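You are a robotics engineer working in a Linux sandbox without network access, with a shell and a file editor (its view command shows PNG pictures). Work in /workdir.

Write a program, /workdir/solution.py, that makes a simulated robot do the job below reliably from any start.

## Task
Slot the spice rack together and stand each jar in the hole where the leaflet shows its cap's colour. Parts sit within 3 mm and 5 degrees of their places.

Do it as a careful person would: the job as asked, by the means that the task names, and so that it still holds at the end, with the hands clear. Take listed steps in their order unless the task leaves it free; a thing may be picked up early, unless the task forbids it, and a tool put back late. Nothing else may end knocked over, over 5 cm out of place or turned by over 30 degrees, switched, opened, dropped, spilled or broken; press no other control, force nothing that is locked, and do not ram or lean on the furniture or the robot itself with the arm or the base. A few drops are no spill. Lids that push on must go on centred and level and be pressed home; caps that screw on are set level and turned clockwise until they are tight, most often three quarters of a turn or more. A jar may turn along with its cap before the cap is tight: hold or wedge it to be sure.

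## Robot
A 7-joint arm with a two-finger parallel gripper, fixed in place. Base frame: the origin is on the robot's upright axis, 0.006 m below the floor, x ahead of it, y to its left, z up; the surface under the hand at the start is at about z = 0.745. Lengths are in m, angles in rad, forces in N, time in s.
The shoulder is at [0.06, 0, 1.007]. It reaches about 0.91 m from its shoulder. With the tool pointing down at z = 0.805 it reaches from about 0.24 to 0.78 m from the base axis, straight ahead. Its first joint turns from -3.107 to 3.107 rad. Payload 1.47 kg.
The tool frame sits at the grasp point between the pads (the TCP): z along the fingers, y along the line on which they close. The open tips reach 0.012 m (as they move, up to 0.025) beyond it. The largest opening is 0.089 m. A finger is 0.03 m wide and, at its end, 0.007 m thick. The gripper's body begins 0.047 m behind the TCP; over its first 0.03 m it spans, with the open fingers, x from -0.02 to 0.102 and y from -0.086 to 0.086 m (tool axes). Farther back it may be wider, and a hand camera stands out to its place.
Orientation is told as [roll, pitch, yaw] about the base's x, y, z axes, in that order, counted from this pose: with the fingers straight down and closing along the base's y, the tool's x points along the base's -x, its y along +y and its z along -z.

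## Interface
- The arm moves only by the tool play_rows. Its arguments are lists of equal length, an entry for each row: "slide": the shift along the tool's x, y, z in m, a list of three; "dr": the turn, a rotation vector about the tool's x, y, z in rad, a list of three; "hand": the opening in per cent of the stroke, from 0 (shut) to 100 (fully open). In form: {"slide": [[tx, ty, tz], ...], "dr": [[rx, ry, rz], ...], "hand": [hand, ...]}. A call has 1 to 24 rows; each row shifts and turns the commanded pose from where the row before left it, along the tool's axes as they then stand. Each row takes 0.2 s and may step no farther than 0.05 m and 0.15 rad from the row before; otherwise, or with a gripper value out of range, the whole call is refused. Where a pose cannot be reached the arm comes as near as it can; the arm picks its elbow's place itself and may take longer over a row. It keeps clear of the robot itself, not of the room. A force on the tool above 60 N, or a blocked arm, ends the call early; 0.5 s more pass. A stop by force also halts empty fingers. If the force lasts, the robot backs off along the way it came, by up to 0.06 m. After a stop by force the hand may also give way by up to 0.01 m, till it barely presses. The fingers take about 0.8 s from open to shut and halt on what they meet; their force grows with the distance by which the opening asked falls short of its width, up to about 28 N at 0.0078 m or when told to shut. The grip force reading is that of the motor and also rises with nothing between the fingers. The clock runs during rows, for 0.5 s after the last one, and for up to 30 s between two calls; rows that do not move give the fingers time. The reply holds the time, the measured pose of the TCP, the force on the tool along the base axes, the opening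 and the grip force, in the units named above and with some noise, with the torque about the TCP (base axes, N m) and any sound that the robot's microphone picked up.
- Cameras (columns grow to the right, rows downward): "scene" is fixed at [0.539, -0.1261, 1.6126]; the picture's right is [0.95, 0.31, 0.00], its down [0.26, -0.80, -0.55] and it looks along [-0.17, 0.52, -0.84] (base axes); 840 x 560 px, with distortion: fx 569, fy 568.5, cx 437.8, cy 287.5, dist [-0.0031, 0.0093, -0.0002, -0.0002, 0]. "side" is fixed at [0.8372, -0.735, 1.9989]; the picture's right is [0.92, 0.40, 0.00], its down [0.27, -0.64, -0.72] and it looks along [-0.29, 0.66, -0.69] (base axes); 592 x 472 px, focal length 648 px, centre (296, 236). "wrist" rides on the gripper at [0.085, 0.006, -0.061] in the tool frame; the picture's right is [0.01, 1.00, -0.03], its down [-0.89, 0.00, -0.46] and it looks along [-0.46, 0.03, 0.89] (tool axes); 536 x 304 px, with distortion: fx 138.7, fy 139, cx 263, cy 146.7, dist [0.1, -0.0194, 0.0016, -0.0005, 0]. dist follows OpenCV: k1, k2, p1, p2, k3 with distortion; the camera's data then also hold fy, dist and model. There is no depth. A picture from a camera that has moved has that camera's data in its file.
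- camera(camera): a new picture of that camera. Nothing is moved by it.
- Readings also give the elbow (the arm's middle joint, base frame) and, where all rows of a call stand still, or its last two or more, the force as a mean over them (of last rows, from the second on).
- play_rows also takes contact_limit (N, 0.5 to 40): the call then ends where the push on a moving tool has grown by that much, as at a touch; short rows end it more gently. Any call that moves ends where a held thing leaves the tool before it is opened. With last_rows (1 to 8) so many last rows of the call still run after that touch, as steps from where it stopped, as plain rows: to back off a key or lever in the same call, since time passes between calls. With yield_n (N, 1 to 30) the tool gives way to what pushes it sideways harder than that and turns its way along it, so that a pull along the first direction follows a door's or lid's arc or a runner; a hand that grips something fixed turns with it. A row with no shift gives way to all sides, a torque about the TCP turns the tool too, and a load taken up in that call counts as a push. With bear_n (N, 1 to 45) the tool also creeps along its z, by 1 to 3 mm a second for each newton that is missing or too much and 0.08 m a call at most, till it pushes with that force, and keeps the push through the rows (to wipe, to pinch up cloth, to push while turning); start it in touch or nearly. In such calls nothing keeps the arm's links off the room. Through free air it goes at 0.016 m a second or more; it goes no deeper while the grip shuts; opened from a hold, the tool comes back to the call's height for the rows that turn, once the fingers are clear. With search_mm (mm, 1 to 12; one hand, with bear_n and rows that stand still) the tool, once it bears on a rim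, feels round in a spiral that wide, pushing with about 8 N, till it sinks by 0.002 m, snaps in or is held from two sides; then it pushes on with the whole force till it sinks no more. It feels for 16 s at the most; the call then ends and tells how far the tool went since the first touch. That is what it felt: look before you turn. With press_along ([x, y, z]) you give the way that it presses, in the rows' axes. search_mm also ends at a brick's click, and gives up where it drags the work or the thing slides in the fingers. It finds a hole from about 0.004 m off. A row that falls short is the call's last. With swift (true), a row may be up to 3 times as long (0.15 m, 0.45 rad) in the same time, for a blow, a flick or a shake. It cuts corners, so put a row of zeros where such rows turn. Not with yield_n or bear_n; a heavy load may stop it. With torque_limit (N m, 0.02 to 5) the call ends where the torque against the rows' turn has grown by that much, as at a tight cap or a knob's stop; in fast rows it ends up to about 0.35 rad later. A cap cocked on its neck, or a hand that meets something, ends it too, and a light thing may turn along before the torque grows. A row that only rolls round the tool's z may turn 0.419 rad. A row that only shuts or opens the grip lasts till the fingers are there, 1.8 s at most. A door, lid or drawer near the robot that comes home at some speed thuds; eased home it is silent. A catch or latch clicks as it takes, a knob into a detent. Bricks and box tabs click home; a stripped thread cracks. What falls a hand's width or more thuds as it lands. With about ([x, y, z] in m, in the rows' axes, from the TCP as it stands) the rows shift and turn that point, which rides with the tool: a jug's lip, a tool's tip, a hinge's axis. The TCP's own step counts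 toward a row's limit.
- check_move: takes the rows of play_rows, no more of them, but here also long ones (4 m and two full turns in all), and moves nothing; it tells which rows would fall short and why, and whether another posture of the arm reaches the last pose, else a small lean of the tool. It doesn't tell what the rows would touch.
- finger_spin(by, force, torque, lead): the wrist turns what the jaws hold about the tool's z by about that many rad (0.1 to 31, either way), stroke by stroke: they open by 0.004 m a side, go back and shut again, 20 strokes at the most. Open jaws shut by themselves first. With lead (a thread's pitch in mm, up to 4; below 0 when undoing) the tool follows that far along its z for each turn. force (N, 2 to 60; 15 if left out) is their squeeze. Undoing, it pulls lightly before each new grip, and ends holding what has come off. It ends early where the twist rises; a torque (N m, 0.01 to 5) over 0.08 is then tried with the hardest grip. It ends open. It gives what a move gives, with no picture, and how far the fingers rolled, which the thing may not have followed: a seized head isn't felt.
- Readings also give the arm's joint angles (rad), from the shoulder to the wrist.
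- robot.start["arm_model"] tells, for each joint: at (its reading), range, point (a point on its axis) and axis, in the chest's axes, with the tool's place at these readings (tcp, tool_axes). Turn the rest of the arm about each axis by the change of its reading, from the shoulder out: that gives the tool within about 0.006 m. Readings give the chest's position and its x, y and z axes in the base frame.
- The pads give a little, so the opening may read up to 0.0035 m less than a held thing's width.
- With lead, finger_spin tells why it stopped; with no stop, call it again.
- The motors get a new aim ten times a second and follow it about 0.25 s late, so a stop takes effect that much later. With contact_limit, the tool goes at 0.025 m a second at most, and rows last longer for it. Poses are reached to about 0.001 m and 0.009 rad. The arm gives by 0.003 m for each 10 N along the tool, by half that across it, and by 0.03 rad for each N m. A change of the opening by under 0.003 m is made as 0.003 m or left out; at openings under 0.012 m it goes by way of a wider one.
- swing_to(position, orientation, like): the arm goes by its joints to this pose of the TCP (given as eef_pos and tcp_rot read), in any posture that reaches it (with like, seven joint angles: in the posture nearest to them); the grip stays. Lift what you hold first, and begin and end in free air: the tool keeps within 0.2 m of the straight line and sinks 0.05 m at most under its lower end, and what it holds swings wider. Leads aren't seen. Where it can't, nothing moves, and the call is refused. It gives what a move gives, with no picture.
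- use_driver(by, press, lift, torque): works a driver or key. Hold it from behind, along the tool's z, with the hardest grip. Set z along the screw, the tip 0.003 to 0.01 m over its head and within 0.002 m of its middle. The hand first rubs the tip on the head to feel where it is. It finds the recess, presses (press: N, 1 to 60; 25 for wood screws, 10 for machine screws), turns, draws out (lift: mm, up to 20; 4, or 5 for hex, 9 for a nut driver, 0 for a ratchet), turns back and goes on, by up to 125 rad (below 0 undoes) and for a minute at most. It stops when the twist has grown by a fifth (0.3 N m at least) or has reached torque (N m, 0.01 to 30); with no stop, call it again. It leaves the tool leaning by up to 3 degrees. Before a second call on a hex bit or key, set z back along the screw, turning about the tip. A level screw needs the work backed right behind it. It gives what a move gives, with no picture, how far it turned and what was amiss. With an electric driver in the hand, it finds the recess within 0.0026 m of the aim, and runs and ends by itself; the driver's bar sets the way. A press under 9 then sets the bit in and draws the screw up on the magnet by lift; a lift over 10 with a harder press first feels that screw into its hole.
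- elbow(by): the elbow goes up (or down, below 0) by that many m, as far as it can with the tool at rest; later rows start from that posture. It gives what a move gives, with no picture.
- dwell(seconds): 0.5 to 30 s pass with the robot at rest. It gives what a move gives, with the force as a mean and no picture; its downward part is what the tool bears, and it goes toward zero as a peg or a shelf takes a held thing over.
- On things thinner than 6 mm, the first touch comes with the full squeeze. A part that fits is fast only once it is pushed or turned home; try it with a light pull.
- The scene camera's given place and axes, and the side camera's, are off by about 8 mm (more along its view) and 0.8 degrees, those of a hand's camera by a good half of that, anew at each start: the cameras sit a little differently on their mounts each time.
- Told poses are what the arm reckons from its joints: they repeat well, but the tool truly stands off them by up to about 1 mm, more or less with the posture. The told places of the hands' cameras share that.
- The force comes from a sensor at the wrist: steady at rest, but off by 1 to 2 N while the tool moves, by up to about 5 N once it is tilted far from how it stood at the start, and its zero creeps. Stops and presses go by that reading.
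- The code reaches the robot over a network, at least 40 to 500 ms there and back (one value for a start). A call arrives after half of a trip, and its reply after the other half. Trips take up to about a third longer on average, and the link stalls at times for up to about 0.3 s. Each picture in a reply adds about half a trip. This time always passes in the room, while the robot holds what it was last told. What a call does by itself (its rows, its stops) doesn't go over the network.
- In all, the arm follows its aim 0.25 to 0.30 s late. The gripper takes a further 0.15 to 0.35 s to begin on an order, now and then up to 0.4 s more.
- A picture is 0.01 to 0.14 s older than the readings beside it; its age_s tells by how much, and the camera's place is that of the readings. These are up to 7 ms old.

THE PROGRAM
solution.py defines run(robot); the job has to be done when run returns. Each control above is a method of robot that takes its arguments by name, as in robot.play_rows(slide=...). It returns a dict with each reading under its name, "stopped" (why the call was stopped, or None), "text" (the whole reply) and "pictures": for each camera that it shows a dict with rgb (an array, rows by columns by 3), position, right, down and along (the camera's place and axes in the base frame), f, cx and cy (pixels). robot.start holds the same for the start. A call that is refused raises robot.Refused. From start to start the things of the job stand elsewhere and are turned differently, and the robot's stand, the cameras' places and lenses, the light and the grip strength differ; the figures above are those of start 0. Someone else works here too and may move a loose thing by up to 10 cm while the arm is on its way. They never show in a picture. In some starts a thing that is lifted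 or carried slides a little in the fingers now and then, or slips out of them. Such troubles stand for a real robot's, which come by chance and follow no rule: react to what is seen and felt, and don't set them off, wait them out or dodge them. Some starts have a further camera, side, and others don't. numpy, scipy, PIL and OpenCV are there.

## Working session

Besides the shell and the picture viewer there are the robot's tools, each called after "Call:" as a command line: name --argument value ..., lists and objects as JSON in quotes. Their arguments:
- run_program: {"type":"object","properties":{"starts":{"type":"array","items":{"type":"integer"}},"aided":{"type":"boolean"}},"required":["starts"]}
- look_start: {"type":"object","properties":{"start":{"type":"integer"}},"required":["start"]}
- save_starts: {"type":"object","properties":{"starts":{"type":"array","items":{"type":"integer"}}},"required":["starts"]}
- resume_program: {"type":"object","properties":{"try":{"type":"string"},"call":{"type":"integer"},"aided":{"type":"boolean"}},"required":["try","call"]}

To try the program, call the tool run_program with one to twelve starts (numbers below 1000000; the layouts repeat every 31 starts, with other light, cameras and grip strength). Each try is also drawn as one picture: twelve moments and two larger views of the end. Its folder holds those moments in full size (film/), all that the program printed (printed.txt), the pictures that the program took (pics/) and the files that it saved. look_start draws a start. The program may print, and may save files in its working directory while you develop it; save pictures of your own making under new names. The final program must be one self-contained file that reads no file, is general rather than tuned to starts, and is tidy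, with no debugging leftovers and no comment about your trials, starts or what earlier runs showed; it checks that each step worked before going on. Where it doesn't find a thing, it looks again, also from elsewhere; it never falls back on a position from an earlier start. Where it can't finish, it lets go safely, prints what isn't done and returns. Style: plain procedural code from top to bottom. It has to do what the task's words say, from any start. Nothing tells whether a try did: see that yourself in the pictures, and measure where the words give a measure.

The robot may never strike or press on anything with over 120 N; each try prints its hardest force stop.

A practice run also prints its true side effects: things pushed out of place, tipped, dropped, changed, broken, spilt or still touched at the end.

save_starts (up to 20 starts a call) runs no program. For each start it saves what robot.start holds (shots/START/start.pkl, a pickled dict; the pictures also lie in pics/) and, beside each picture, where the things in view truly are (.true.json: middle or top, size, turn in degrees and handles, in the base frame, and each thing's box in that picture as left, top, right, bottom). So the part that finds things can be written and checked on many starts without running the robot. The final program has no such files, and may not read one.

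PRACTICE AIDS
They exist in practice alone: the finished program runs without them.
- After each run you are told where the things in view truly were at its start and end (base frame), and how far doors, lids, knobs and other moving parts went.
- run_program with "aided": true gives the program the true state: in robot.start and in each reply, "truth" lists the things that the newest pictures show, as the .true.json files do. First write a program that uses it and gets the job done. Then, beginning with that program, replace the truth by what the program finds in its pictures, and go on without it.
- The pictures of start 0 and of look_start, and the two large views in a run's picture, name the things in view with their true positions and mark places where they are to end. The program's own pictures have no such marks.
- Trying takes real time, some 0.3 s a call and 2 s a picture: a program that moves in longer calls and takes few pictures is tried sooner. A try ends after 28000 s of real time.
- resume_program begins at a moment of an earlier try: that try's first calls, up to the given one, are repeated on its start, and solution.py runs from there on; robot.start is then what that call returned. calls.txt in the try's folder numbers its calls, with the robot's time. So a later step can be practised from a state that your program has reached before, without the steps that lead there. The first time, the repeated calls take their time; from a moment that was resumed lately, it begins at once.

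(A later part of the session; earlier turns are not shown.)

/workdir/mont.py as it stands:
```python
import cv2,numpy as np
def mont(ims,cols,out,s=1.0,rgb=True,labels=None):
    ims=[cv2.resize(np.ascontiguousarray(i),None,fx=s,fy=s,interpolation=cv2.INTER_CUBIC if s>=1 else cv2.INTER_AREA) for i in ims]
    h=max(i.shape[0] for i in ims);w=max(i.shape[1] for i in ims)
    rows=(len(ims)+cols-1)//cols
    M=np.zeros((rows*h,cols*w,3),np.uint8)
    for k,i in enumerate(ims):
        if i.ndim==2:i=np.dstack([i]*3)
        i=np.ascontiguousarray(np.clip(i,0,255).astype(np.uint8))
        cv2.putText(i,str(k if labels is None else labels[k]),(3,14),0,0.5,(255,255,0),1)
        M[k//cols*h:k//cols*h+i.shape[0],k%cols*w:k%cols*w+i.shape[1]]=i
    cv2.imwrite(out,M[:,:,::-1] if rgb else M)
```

```bash
cd /workdir && sed -n 330,620p src/e_task.py
```

```text
    """A pose after two of its points have been shifted, the first as far as their fixed distance allows."""
    before, after = unit(ends[1] - ends[0]), unit(ends[1] + shifts[1] - ends[0] - shifts[0])
    return shifted(turned(pose, np.cross(before, after), ends[1]), shifts[1])


def feel_in(w, goal, ends, trials, heights):
    """Lower the load's two ends from one pair of heights over their goal to another, with a light touch.

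    Where it is stopped or swung, it lifts and goes on to the next trial: a pair of sideways offsets for the ends.
    Gives the pair with which it went in, or None.
    """
    for offsets in np.array(trials):
        above, below = [with_ends_shifted(goal, ends, offsets + np.outer(pair, UP)) @ inverse(w["grip"])
                        for pair in heights]
        if not creep(w, above, 4) and w["aim"][2, 3] > above[2, 3] + 0.002:
            trace("too high", np.round((w["aim"] - above)[:3, 3] / MM, 1))
            break
        went_in = creep(w, below, 1.5)
        trace("peck", went_in, np.round((outward(w["held"]["pose"] @ inverse(goal), ends) - ends) @ w["foot"]["pose"][:3, :3] / MM, 1).tolist(), w["now"]["ft_force"], w["now"]["moment"])
        if not has_swung(w) and went_in:
            return offsets
    return None


def lower_ends(w, goal, reach, axis=0):
    """The way along the load at its goal, and two points that far out on its underside, the camera's side first."""
    way = goal[:3, axis] * np.copysign(1, goal[:3, axis] @ w["aim"][:3, 0])
    middle = np.r_[goal[:2, 3], height_range(w, w["held"]["kind"], goal)[0]]
    return way, middle + np.outer([1, -1], way) * reach * w["mm"]


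def side_offset(w, point):
    """How far the rack's side nearest to a point stands or leans off its place there."""
    side = min((part for part in rack(w) if part["kind"] == "side"),
               key=lambda part: np.linalg.norm(part["pose"][:3, 3] - point))
    way = w["foot"]["pose"][:3, 0]
    return way * (way @ (outward(side["pose"] @ inverse(home_pose(w, side["home"])), point) - point))


def slot_into_foot(w, goal, depths):
    """Dip one end of the held board into its slot, draw it against the slot's end, and lower the other end."""
    axis = np.argmin(np.abs(goal[2, :2]))
    way, ends = lower_ends(w, goal, SHAPES[w["held"]["kind"]]["half"][axis], axis)
    asides = np.outer(TO_AND_FRO, cross(UP, way))
    trials = [[aside - 3 * MM * way] * 2 for aside in asides]
    offsets = feel_in(w, goal, ends, trials, depths[0] + FIRST_END_IN)
    if offsets is None:
        return False
    trials = [offsets + (3.7 + 0.5 * k) * MM * way + np.outer([0, 1], asides[k]) for k in range(5)]
    offsets = feel_in(w, goal, ends, trials, depths[0] + SECOND_END_IN)
    return offsets is not None and press_home(w, with_ends_shifted(goal, ends, offsets))


def slot_onto_sides(w, goal, depths):
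    """Slip the held board over the sides' tabs, one end after the other at each depth where it can catch."""
    way, ends = lower_ends(w, goal, SIDE_X)
    leans = np.array([side_offset(w, end + depths[0] * UP) for end in ends])
    offsets = leans[[0, 0]]
    for depth in depths:
        offsets = feel_in(w, goal, ends, [offsets + aside for aside in ALL_ROUND], depth + FIRST_END_IN)
        if offsets is None:
            return False
        if depth == depths[0]:
            offsets[1] += leans[1] - leans[0]
        trials = [offsets + np.outer([0, 1], aside) for aside in ALL_ROUND]
        offsets = feel_in(w, goal, ends, trials, depth + SECOND_END_IN)
        if offsets is None:
            return False
        offsets -= np.outer(offsets @ way, way)
    return press_home(w, with_ends_shifted(goal, ends, offsets))


def stand_in_hole(w, goal, depths):
    """Stand the held jar in its hole."""
    _, ends = lower_ends(w, goal, JAR_RADIUS)
    offsets = feel_in(w, goal, ends, [[2 * aside] * 2 for aside in ALL_ROUND], depths[0] + BOTH_ENDS_IN)
    return offsets is not None and press_home(w, shifted(goal, offsets[0]))


def press_home(w, goal):
    """Lower the load until it bears; gives whether that is at its goal."""
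    for push in (3, 6):
        creep(w, shifted(goal, -0.005 * UP) @ inverse(w["grip"]), push)
        trace("down", np.round((w["held"]["pose"] - goal)[:3, 3] / MM, 1), w["now"]["ft_force"], w["now"]["moment"])
        if w["held"]["pose"][2, 3] < goal[2, 3] + (0.007 if w["held"]["kind"] == "jar" else 0.004):
            return True
    return False


def put_in(w, home, depths, like):
    """Bring the load over its place in the rack, see exactly how both lie, lower it in and let go."""
    load = w["held"]
    lower = {"jar": stand_in_hole, "side": slot_into_foot, "riser": slot_into_foot}.get(load["kind"], slot_onto_sides)
    for gap in (0.03, 0.05, 0.04, 0.035):
        goal = nearest_twin(load["kind"], home_pose(w, home), like)
        shots = carry_to(w, shifted(goal, (depths[0] + gap) * UP))
        if follow_rack(w, shots) and apart(goal, home_pose(w, home)) < 0.01:
            goal = nearest_twin(load["kind"], home_pose(w, home), load["pose"])
            if lower(w, goal, depths):
                let_go(w)
                return
    raise RuntimeError(f"the {load['name']} does not go in")


def in_place(w, thing, home):
    """Whether a thing, as last seen, sits at a place in the rack."""
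    trace("sits", w, thing, home)
    shift, swing = (8, 8) if thing["kind"] == "jar" else (3, 4)  # a jar that near can only be in its hole
    return is_near(thing, home_pose(w, home), shift, swing)


def sits_well(w, shots, thing, home):
    """Whether the pictures show a thing at a place in the rack."""
    roll = 0.02 if thing["kind"] in FLAT_BOARDS else 1  # a flat board's roll is set by the shoulders under it
    demand = 0.7 if thing["kind"] == "shelf" else 0.9  # the shelf stands out little against the foot
    stiffness = leeway([1, 1, 2], [roll, 1, 1], w["foot"]["pose"][:3, :3])
    seated = nearest_twin(thing["kind"], home_pose(w, home), thing["pose"])
    return refit(w, shots, [thing], stiffness, [seated], (4, 2, 1.5, 1), demand) and in_place(w, thing, home)


def look_at_rack(w):
    shots = [look_at(w, outward(w["foot"]["pose"], [x, 0, 0.04]), 0, 0.1, 0.21)[0] for x in (-0.1, 0.1)]
    return shots + look(w, ["scene"])


def measure_leans(w, shots):
    """Set the rack's boards at their places; a side may stand upright there or lean on either wall of its slot."""
    axes = w["foot"]["pose"][:3, :3]
    for part in rack(w)[1:]:
        part["pose"] = home_pose(w, part["home"])
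        if part["kind"] == "side":
            pivot = outward(part["pose"], [0, (SLOT_DEPTH - SIDE_HEIGHT) / 2 * w["mm"], 0])
            guesses = [turned(part["pose"], lean * DEG * axes[:, 1], pivot) for lean in (-4, 4)]
            refit(w, shots, [part], leeway([1, 0.2, 0.1], [0.05, 1, 0.2], axes), guesses, (3, 2, 1.5, 1))


def check_placed(w, thing, home):
    """Make sure that a thing that has just been let go sits at its place, and count it to the rack."""
    shots = look(w) if thing["kind"] == "jar" else look_at_rack(w)
    if not (follow_rack(w, shots) and sits_well(w, shots, thing, home)):
        for heading in (-1.4, 1.4):
            shots += look_at(w, thing["pose"][:3, 3], heading, 0, 0.2)
        if not (follow_rack(w, shots) and sits_well(w, shots, thing, home)):
            raise RuntimeError(f"the {thing['name']} does not sit well")
    thing["home"] = home
    if thing["kind"] != "jar":
        measure_leans(w, shots)


def free_hands(w):
    """Leave whatever is held on a free place, and bring the hand up clear of things."""
    load = w["held"]
    if load is not None:
        poses = [pose for stop in STOPS[load["kind"]] for pose in resting_poses(w, load, *stop)]
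        gap, tool = best_hold(w, load, poses, (w["grip"], w["now"]["gripper_width"]), RELEASE)
        set_down(w, tool @ w["grip"] if gap > 0 else load["taken from"])
    azimuth, radius, height, heading = to_polar(w["aim"])[:4]
    try:
        rise(w, max(w["table"] + 0.2 - height, 0.005))
    except RuntimeError:  # a leaning arm may be barred by the robot's own body
        move(w, arc(w["aim"], eased(w, from_polar(azimuth, radius, w["table"] + 0.26, heading))))


# ---------------------------------------------------------------- the job

def open_steps(w):
    """The leaflet's steps that are still open: what goes where on the foot, and how far above that it can catch."""
    floor = FOOT_HEIGHT / 2 - SLOT_DEPTH
    across = turn(np.pi / 2 * UP) @ ON_EDGE
    far = np.copysign(SIDE_X, w["foot"]["pose"][:3, 0] @ (w["middle"] - SHOULDER))
    todo = [("side", frame([x, 0, floor + SIDE_HEIGHT / 2], across), [SLOT_DEPTH]) for x in (far, -far)]
    todo += [("riser", frame([0, RISER_Y, floor + RISER_HEIGHT / 2], ON_EDGE), [SLOT_DEPTH]),
             ("shelf", frame([0, ROW_Y, floor + SHELF_SHOULDER + BOARD / 2]),
              [SIDE_HEIGHT - SHELF_SHOULDER, BACK_SHOULDER - SHELF_SHOULDER]),
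             ("holder", frame([0, -ROW_Y, floor + FRONT_SHOULDER + BOARD / 2]), [TAB]),
             ("holder", frame([0, ROW_Y, floor + BACK_SHOULDER + BOARD / 2]), [TAB])]
    for colour, (x, y) in zip(w["order"], HOLES):
        bottom = floor + SHELF_SHOULDER + BOARD if y > 0 else FOOT_HEIGHT / 2
        rim = floor + (BACK_SHOULDER if y > 0 else FRONT_SHOULDER) + BOARD
        todo.append((f"{colour} jar", frame([x, y, bottom + JAR_HEIGHT / 2]), [rim - bottom]))
    taken = [thing["home"] for thing in w["things"] if thing["home"] is not None]
    return [step for step in todo if all(apart(step[1], home) > 1 for home in taken)]


def attempt(w, name, home, depths):
    """Make one move with a thing of that name towards a place in the rack. Gives whether it now sits there."""
    things = [thing for thing in loose(w) if thing["name"] == name and thing["pose"] is not None]
    if not things:
        raise RuntimeError(f"the {name} is not to be seen")
    for thing in things:
        if in_place(w, thing, home):
            thing["home"] = home
            return True
    things.sort(key=lambda thing: (has_fallen(thing), np.hypot(*thing["pose"][:2, 3])), reverse=True)
    plans = [plan_move(w, thing, home_pose(w, home)) for thing in things]
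    plan = max(filter(None, plans), key=lambda plan: (plan["gap"] > 0) - len(plan["thing"]["tried"]) // 3, default=None)
    thing = plan["thing"] if plan else things[0]
    trace("plan", name, plan)
    if plan is None or has_fallen(thing) and len(thing["tried"]) > 2:
        drag_free(w, thing)
        return False
    thing["tried"].append(plan["rank"])
    pick_up(w, plan)
    thing["tried"] = thing["tried"][-1:]
    if plan["direct"]:
        put_in(w, home, np.array(depths) * w["mm"], plan["leave"] @ plan["grip"])
        check_placed(w, thing, home)
    else:
        set_down(w, plan["leave"] @ plan["grip"])
    return plan["direct"]


def inspect(w):
    """Look the rack over; a jar that is not seen at its place counts as loose again."""
    shots = look_at_rack(w)
    for heading in (-1.4, 1.4):
        shots += look_at(w, outward(w["foot"]["pose"], 0.04 * UP), heading, 0, 0.24)
    if not follow_rack(w, shots):
        raise RuntimeError("the rack is not where it was")
    measure_leans(w, shots)
    for jar in racked_jars(w):
        if not sits_well(w, shots, jar, jar["home"]) and jar["shown"] > 40:
            print(f"The {jar['name']} does not seem to sit well.")
            jar["home"] = None


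def persist(action, w, *details):
    """Try an action up to three times. Gives whether it went through."""
    for _ in range(3):
        try:
            action(w, *details)
            return True
        except (RuntimeError, w["robot"].Refused) as setback:
            print(f"Setback: {setback}.")
            trace("SETBACK", action.__name__, setback)
    return False


def do_step(w, name, home, depths):
    """Bring one thing to its place in the rack, looking round and trying again after any setback."""
    setbacks = []
    for _ in range(12):
        try:
            if attempt(w, name, home, depths):
                return True
        except (RuntimeError, w["robot"].Refused) as setback:
            print(f"Setback: {setback}.")
            trace("SETBACK", setback)
            setbacks.append(str(setback))
            if not persist(free_hands, w) or setbacks.count(str(setback)) == 4:
                return False
            persist(look_round, w)
            if name in FLAT_BOARDS:
                persist(inspect, w)
    return False


def new_world(robot):
    boards = [("foot", "dark wood"), ("side", "light wood"), ("side", "light wood"), ("riser", "light wood"),
              ("holder", "light wood"), ("holder", "light wood"), ("shelf", "dark wood")]
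    things = [dict(kind=kind, name=f"{tone} jar" if kind == "jar" else kind, tone=tone, pose=None, home=None,
                   tried=[], drags=[]) for kind, tone in boards + [("jar", tone) for tone in CAPS]]
    things[0]["home"] = np.eye(4)
    tool = tool_pose(robot.start)
    return dict(robot=robot, now=robot.start, aim=tool, opening=WIDEST, held=None, grip=None, mm=MM, table=0.745,
                sight=robot.start["pictures"]["wrist"]["along"] @ tool[:3, :3], middle=tool[:3, 3],
                eye=np.array(robot.start["pictures"]["scene"]["position"]), spot=tool[:3, 3],
                mount={name: np.eye(4) for name in CAMERAS}, things=things, foot=things[0],
                leaflet=dict(kind="leaflet", pose=None), cabinet=frame(9 * UP), order=None, beds=[])


def run(robot):
    w = new_world(robot)
    if not persist(survey, w):
        print("Not done: the rack and the jars, as the table could not be made out.")
        return
    for _ in range(2):
        for name, home, depths in open_steps(w):
            if abs(w["now"]["joint angles"][2]) > 0.9 or w["now"]["joint angles"][5] < 0:
                persist(stand_back, w)
            if not do_step(w, name, home, depths) and (w["held"] is not None or "jar" not in name):
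                break
        persist(inspect, w)
        if w["held"] is not None or not open_steps(w):
            break
    if not persist(free_hands, w) and w["held"] is not None:
        persist(put_down_here, w)
    persist(stand_back, w)
    left = [name for name, _, _ in open_steps(w)]
    print(f"Not done: {', '.join(left)}." if left else "The rack is built and each jar stands in its hole.")
```

```bash
cd /workdir && cat harness.py build.sh t_sim.py t_held.py ed.py
```

```text
# ---- development harness
import pickle as _pk, os as _os, time as _tm
np.set_printoptions(suppress=True, linewidth=200, precision=3)
_D = dict(calls=0, shots=0, step=0, t0=_tm.time(), log=None, last=[], w=None)
def trace(*a, **k):
    if a[0] == 'note': a[1].update(k); return
    if a[0] == 'match' and a[1] == 'foot': return
    if a[0] == 'plan' and a[2]:
        p = a[2]; a = a[:2] + ('%s rank %d gap %.1f there %.1f slack %s take %s leave %s' % ('direct' if p['direct'] else 'STOP', p['rank'], p['gap'] / MM, p['there'] / MM, p['slack'], np.round(to_polar(p['take'])[:6], 2), np.round(to_polar(p['leave'])[:6], 2)),)
    if a[0] == 'sits':
        _, w, thing, home = a; goal = nearest_twin(thing["kind"], home_pose(w, home), thing["pose"])
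        if apart(thing["pose"], goal) > 0.03: return
        a = ("sits", thing["name"], np.round((thing["pose"] - goal)[:3, 3] @ w["foot"]["pose"][:3, :3] / MM, 1), np.round(rotvec(thing["pose"] @ inverse(goal)) @ w["foot"]["pose"][:3, :3] / DEG, 1))
    if _D['log'] is None: _D['log'] = open('trace.txt', 'w')
    print('[%d]' % _D['calls'], *a, file=_D['log'], flush=True)
class _Rb:
    def __init__(s, r): s.r = r; s.start = r.start; s.Refused = r.Refused
    def __getattr__(s, n):
        def f(**k):
            try: r = getattr(s.r, n)(**k)
            except s.Refused as e: trace('REFUSED', n, e); raise
            _D['calls'] += 1
            if r.get('truth'): _D['truth'] = r['truth']
            for line in r['text'].split('\n'):
                if 'sound' in line or 'heard' in line or 'thud' in line: trace('SOUND', line[:150])
            if r.get('stopped') and 'as much as was asked' not in r['stopped']: trace('STOPPED', r['stopped'][:200])
            if np.linalg.norm(r.get('ft_force', 0)) > 8: trace('FORCE', r['ft_force'])
            return r
        return f
def _slim(w):
    d = {k: v for k, v in w.items() if k != 'robot'}
    d['now'] = {k: v for k, v in w['now'].items() if k != 'pictures'}
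    return d
_make_shot = make_shot
def make_shot(w, name, picture):
    _pk.dump((dict(_slim(w), truth=_D.get('truth')), name, picture), open('shot%03d.pkl' % _D['calls'], 'wb'))
    return _make_shot(w, name, picture)
_do_step = do_step
def do_step(w, *a):
    _D['step'] += 1
    _pk.dump((_slim(w), _D['calls']), open('step%02d.pkl' % _D['step'], 'wb'))
    if _D['step'] > LAST: raise SystemError('last step')
    trace('STEP', _D['step'], a[0], 'real %.0f cpu %.0f sim %.0f' % (_tm.time() - _D['t0'], _tm.process_time(), w['now']['time']), w['now']['joint angles'])
    return _do_step(w, *a)
_pick_up = pick_up
_rng = np.random.default_rng()
def pick_up(w, plan):
    _pick_up(w, plan)
    t = w['held']
    if 'dropped' not in t:
        t['dropped'] = _rng.random() < FAULTS.get(t['name'], FAULTS.get(t['kind'], 0))
        if t['dropped']:
            h, a = _rng.uniform(0.001, 0.05), _rng.normal(0, FAULTS.get('tilt', 4), 2)
            trace('INJECT drop', t['name'], round(h + 0.04, 3), a)
            rise(w, h)
            if FAULTS.get('carry'):
                d = unit((w['middle'] - w['aim'][:3, 3]) * [1, 1, 0]) @ turn(_rng.normal(0, 0.6) * UP) * _rng.uniform(0.012, FAULTS['carry'])
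                creep(w, shifted(w['aim'], d), 3)
            play(w, straight(w['aim'], turned(w['aim'], np.r_[a * DEG, 0], w['aim'][:3, 3])))
            w['held'] = t['pose'] = None
            set_jaws(w, t['opening'])
            raise RuntimeError('injected drop')
_attempt = attempt
def attempt(w, name, home, depths):
    for t in loose(w):
        if t['name'] == name and 'shoved' not in t and t['pose'] is not None:
            t['shoved'] = True
            for group, p in [([t], FAULTS.get('shove', 0)), (rack(w) + racked_jars(w), FAULTS.get('shove rack', 0))]:
                if _rng.random() < p:
                    for _ in range(50):
                        d = turn(_rng.uniform(0, 6.3) * UP)[0] * _rng.uniform(0.015, 0.1); a = _rng.normal(0, 8) * DEG
                        M = shifted(turned(np.eye(4), a * UP, group[0]['pose'][:3, 3]), d)
                        if room(w, [o for o in obstacles(w) if all(o is not g for g in group)], outward(M @ group[0]['pose'], surface_points(w, group[0]['kind']))) > 0.005:
                            trace('INJECT shove', group[0]['name'], d, round(a / DEG))
                            for g in group: g['pose'] = M @ g['pose']
                            break
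    for t in loose(w):
        if t['name'] == name and 'laid' not in t and t['pose'] is not None and name.split()[0] in FAULTS.get('lay', ''):
            P = [frame(np.r_[t['pose'][:2, 3] + _rng.normal(0, 0.015, 2), w['table'] + 0.027], turn(_rng.uniform(0, 6.3) * UP) @ ON_EDGE) for _ in range(12)]
            P = [p for p in P if room(w, obstacles(w, t), outward(p, surface_points(w, 'jar'))) > 0.005][:3]
            plan = choose_grasp(w, t, t['pose'], ways_to_leave(w, t, P, 0.001), 0)
            if plan:
                _pick_up(w, plan); set_down(w, plan['leave'] @ plan['grip']); t['pose'] = None
            t['laid'] = True
            trace('INJECT lay', name, bool(plan))
            if plan: raise RuntimeError('laid')
    return _attempt(w, name, home, depths)
_run = run
def run(robot):
    global new_world, survey
    rb = _Rb(robot)
    if RESUME:
        w, _D['calls'] = _pk.load(open('/workdir/runs/%s/step%02d.pkl' % RESUME, 'rb'))[:2]
        w['robot'] = rb; _D['step'] = RESUME[1] - 1
        new_world = lambda r: w
        survey = lambda w: None
    try: _run(rb)
    except Exception as e:
        import traceback
        trace('CRASH', traceback.format_exc()); print('CRASH', repr(e))
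    trace('END', 'real %.0f cpu %.0f' % (_tm.time() - _D['t0'], _tm.process_time()))
#!/bin/bash
# build.sh final | build.sh dev [LAST] [TRY STEP]
cd /workdir
if [ "$1" = final ]; then cat src/*.py | grep -v '^ *trace(' > solution.py
else
cat src/*.py harness.py > solution.py
echo "LAST = ${2:-99}" >> solution.py; echo "FAULTS = ${FAULTS:-dict()}" >> solution.py
if [ -n "$3" ]; then echo "RESUME = ('$3', $4)" >> solution.py
python3 -c "import pickle;print('resume at call',pickle.load(open('runs/$3/step%02d.pkl'%$4,'rb'))[1])"
else echo "RESUME = None" >> solution.py; fi
fi
python3 -c "import solution"; rm -rf __pycache__
"""t_sim.py PREFIX : kinematic dry run of every step (plan + travels) from saved worlds"""
from t_held import *
import dev
from multiprocessing import Pool
QUIET[0]=True
def one(d):
    run=d[5:];out=[];ranks=[];stat=dict(head=1,lean=0,bend=1)
    def mv(w,poses):
        for p in poses: stat['head']=min(stat['head'],headroom(w,p));stat['bend']=min(stat['bend'],posture(p)[2])
        w['aim']=poses[-1]
    dev.move=mv
    w=step_world(run,1);mind_cabinet(w,'leaflet',w['leaflet']['pose']);w['now']['joint angles']=[0]*7;t0=time.time()
    for name,home,depths in steps(w):
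        for n in range(3):
            try:
                plans=[plan_move(w,t,home_pose(w,home)) for t in loose(w) if t['name']==name]
                p=max(filter(None,plans),key=lambda p:(p['direct'],to_polar(p['take'])[1]),default=None)
                if p is None: raise RuntimeError('no plan')
                t=p['thing'];ranks.append('%d%s'%(p['rank'],'' if p['direct'] else 'S')+('(%.0f/%.0f)'%(p['gap']/MM,p['there']/MM) if min(p['gap'],p['there'])<0.002 else ''))
                tips=outward(p['take'],hand_points(p['width']))[:,2].min()
                w['now']['gripper_width']=p['width']+p['slack']
                travel(w,shifted(p['take'],(max(height_range(w,t['kind'],t['pose'])[1]+0.025,over_jars(w))-tips)*UP))
                w['aim']=p['take'];w['held']=t;w['grip']=p['grip'];w['now']['gripper_width']=p['width'];rise(w,0.04)
                g=shifted(p['leave'],(depths[0]*w['mm']+0.03)*UP);travel(w,g)
                if apart(g,w['aim'])>0.002 or np.linalg.norm(rotvec(g@inverse(w['aim'])))>0.01: out.append(name+' hover eased')
                w['aim']=p['leave'];t['pose']=p['leave']@p['grip'];w['held']=None;rise(w,0.07)
                if p['direct']:
                    t['home']=home;dev.look=lambda *a:[0]
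                    look_at_rack(w);break
            except RuntimeError as e: out.append(name+': '+str(e));w['held']=None;break
    for tour in (OVER_THE_TABLE,ROUND_THE_TABLE):
        for pt in outward(w['foot']['pose'],tour):
            try: look_at(w,pt,0,0.25,0.32)
            except RuntimeError as e: out.append('tour '+str(e))
    return run,' '.join(ranks),'head %.0f bend %.2f %.0fs'%(stat['head']/MM,stat['bend'],time.time()-t0),out
if __name__=='__main__':
    for r in Pool(2).imap(one,sorted(glob.glob('runs/%s*'%sys.argv[1]))): print(*r,flush=True)
from dev import *
import os
def shots_of(run):
    return sorted(int(f.split('shot')[-1][:-4]) for f in glob.glob(f'runs/{run}/shot*.pkl'))
def get(run,ks):
    out=[]
    for k in ks:
        w,n,p=pickle.load(open(f'runs/{run}/shot{k:03d}.pkl','rb'));out.append(make_shot(w,n,p))
    return w,out
def truth_of(w,t):
    c=[true_pose(u)[1] for u in w['truth'] if true_pose(u)[0]==t['kind'] and 'leaflet' not in u['name'] and (t['kind']!='jar' or NAMES.get(u['name'].split()[0])==t['tone'])]
    return min(c,key=lambda p:apart(p,t['pose'])) if c else None
if __name__=='__main__':
  import dev
  dev.trace=lambda *a:0
  for run in sys.argv[1:]:
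    ks=shots_of(run)
    for k in ks:
        w,n,p=pickle.load(open(f'runs/{run}/shot{k:03d}.pkl','rb'))
        if n!='wrist' or w['held'] is None: continue
        w,S=get(run,[k,k+1]);L=w['held'];T=truth_of(w,L)
        if T is None: continue
        R=tool_pose(w['now'])[:3,:3]
        p0=L['pose'].copy()
        ok=measure_grip(w,S)
        print(run,k,L['name'].ljust(11),ok,'prior-true',np.round((p0-T)[:3,3]@R/MM,1),'meas-true',np.round((L['pose']-T)[:3,3]@R/MM,1),'rot',np.round(rotvec(L['pose']@inverse(p0))@R/DEG,1))
import re
F={k:'/workdir/src/'+v for k,v in dict(a='a_shapes.py',b='b_vision.py',c='c_search.py',d='d_motion.py',e='e_task.py').items()};F['h']='/workdir/harness.py'
def sub(f,a,b):
    f=F[f];s=open(f).read(); assert s.count(a)==1,(f,a,s.count(a)); open(f,'w').write(s.replace(a,b))
def func(f,name,new):
    f=F[f];s=open(f).read()
    i=s.index('\ndef %s('%name)+1; m=re.search(r'\n\n\n(?=\S)|\Z',s[i:]); j=i+m.start()
    if not new.strip(): open(f,'w').write(s[:i]+s[j+3:] if m.group() else s[:i-2]); return
    open(f,'w').write(s[:i]+new.strip('\n')+(s[j:] if m.group() else '\n'))
```

```bash
cd /workdir && ./build.sh dev && cat runs/040_start27/printed.txt; cat runs/040_start28/printed.txt; cat dev.py; ls runs/040_start27
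```

```text
Setback: the holder is not where it was.
Setback: there is no way to take hold of the black jar.
Setback: there is no way to take hold of the black jar.
Setback: there is no way to take hold of the black jar.
Setback: there is no way to take hold of the black jar.
Setback: there is no way to take hold of the black jar.
Setback: there is no way to take hold of the black jar.
Setback: there is no way to take hold of the black jar.
Setback: there is no way to take hold of the black jar.
Not done: black jar.
Setback: the riser does not go in.
Setback: there is no way to take hold of the holder.
Setback: there is no way to take hold of the holder.
Setback: there is no way to take hold of the holder.
Setback: there is no way to take hold of the holder.
Setback: there is no way to take hold of the holder.
Setback: there is no way to take hold of the holder.
Setback: there is no way to take hold of the holder.
Setback: there is no way to take hold of the holder.
Not done: holder, yellow jar, orange jar, brown jar, blue jar, teal jar, red jar, green jar, purple jar, pink jar, black jar.
import pickle,json,glob,time,sys
for f in sorted(glob.glob('/workdir/src/*.py')): exec(compile(open(f).read(),f,'exec'))
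from mont import mont
np.set_printoptions(suppress=True,linewidth=170,precision=3)
KIND={'spice rack foot':'foot','stepped side':'side','jar holder':'holder','riser board':'riser','step shelf':'shelf'}
class Rb: pass
def true_pose(t):
    k=KIND.get(t['name'],'jar');Z=turn([0,0,t['yaw']*DEG])
    R=Z
    if k=='side':R=Z@turn([0,0,np.pi/2])@ON_EDGE
    if k=='riser' or (k=='jar' and t['tilt']>45):R=Z@ON_EDGE
    return k,frame(t['centre'],R)
def world(st):
    rb=Rb();rb.start=st
    return dict(robot=rb,now=st,held=None,mm=MM,things=[],mount=dict(scene=np.eye(4),wrist=np.eye(4)),middle=np.array([0.4,0.38,0.74]),table=0.74,leaflet=None)
def load(n,run='005',truth=True):
    st,L=pickle.load(open(f'/workdir/runs/{run}_start{n}/log.pkl','rb'))
    w=world(st)
    T=list(st['truth'])
    for l in L:
        for t in l['truth'] or []:
            if 'jar' in t['name'] and t['name'] not in [u['name'] for u in T]: T.append(t)
    w['middle']=np.array(T[0]['centre'])
    w['table']=T[0]['foot_top_z'][0]
    if truth:
        w['things']=[dict(zip(('kind','pose'),true_pose(t)),name=t['name']) for t in T]
        w['mm']=T[0]['size'][0]/270
    shots=[]
    for l in L:
        w['now']=l['now'];shots.append(make_shot(w,l['name'],l['pic']))
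    return w,shots,T
def draw(w,shot,things=None,s=2,box=None):
    im=np.clip(shot['image']*170,0,255).astype(np.uint8)
    im=cv2.resize(im,None,fx=s,fy=s,interpolation=cv2.INTER_CUBIC)
    for t in things or w['things']:
        if t['pose'] is None: continue
        e=visible_edges(w,shot,t)
        if len(e[0])<3:continue
        P,r,m,q=measure_edges(w,shot,t,e,0.001)
        for uv,mi,qi in zip(project(w,shot,P),m,q):
            cv2.circle(im,tuple(np.round((uv+0.5)*s-0.5).astype(int)),1,(0,255,0) if abs(mi)<1 and qi>0.3 else (255,0,0),-1)
    if box: im=im[int(box[1]*s):int(box[3]*s),int(box[0]*s):int(box[2]*s)]
    return im

def trace(*a): print(*a)
NAMES=dict(paprika='red',chilli='orange',turmeric='yellow',basil='green',ginger='teal',salt='blue',sumac='purple',garlic='pink',cumin='brown',pepper='black')
def kit():
    return [dict(kind=k,tone=t,name=k,pose=None) for k,t in [('foot','dark wood'),('holder','light wood'),('holder','light wood'),('riser','light wood'),('side','light wood'),('side','light wood'),('shelf','dark wood')]]+[dict(kind='jar',tone=c,name=c,pose=None) for c in CAPS]
def compare(w,T):
    s=''
    for t in w['things']:
        if t['pose'] is None: s+=' %s:NONE'%t['name'];continue
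        c=[true_pose(u)[1] for u in T if true_pose(u)[0]==t['kind'] and (t['kind']!='jar' or NAMES[u['name'].split()[0]]==t['tone'])]
        if not c: s+=' %s:?'%t['name'];continue
        p=min(c,key=lambda p:apart(p,t['pose']));ax=2 if t['kind']=='jar' else 0
        d=p[:3,ax]@t['pose'][:3,ax]
        if t['kind'] in('holder','shelf','riser'):d=abs(d)
        s+=' %s:%.1f/%.0f'%(t['name'][:3],apart(p,t['pose'])*1000,np.arccos(np.clip(d,-1,1))/DEG)
    return s
def plan_text(p):
    return 'None' if p is None else 'rank %d gap %.1f there %.1f slack %s take %s leave %s'%(p['rank'],p['gap']/MM,p['there']/MM,p['slack'],np.round(to_polar(p['take'])[:6],2),np.round(to_polar(p['leave'])[:6],2))
QUIET=[False]
def trace(*a,**k):
    if a[0]=='note': a[1].update(k); return
    if not QUIET[0]: print(*a)
def step_world(run,k):
    w=pickle.load(open(f'/workdir/runs/{run}/step{k:02d}.pkl','rb'))[0]
    if 'beds' not in w: w['beds']=beds(pickle.load(open(f'/workdir/runs/{run}/step01.pkl','rb'))[0])
    return w
import os
def top_view(w,shots=None,marks=(),z=0,res=0.002,span=0.55):
    line=np.arange(-span,span,res)
    grid=np.r_[w['middle'][:2],w['table']+z]+np.stack(np.meshgrid(line,-line,0.0),-1)[:,:,0]
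    L=[]
    for s in shots or w['survey']:
        px=project(w,s,grid);seen=in_picture(s,px)*sample(clear_of_robot(w,s),px/4)>0.9
        c=sample(s['image'],px);c[~seen]=np.nan;L.append(c)
    import warnings;warnings.simplefilter('ignore')
    im=np.clip(np.nan_to_num(np.nanmedian(L,0))*170,0,255).astype(np.uint8)
    P=lambda p:(int((p[0]-w['middle'][0]+span)/res),int((-(p[1]-w['middle'][1])+span)/res))
    for t in obstacles(w):
        for p in outward(t['pose'],surface_points(w,t['kind']))[::3]: cv2.circle(im,P(p),0,(255,0,255),-1)
    for r in (.3,.5,.68): cv2.circle(im,P(SHOULDER),int(r/res),(0,200,255),1)
    for p in marks: cv2.circle(im,P(p),4,(0,255,0),-1)
    return im
steps=open_steps
calls.txt
film
film.png
pics
printed.txt
solution.py
```

View /workdir/runs/040_start27/film.png

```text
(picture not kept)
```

View /workdir/runs/040_start28/film.png

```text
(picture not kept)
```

```bash
cd /workdir && ./build.sh dev 0
```

```text
(no output)
```

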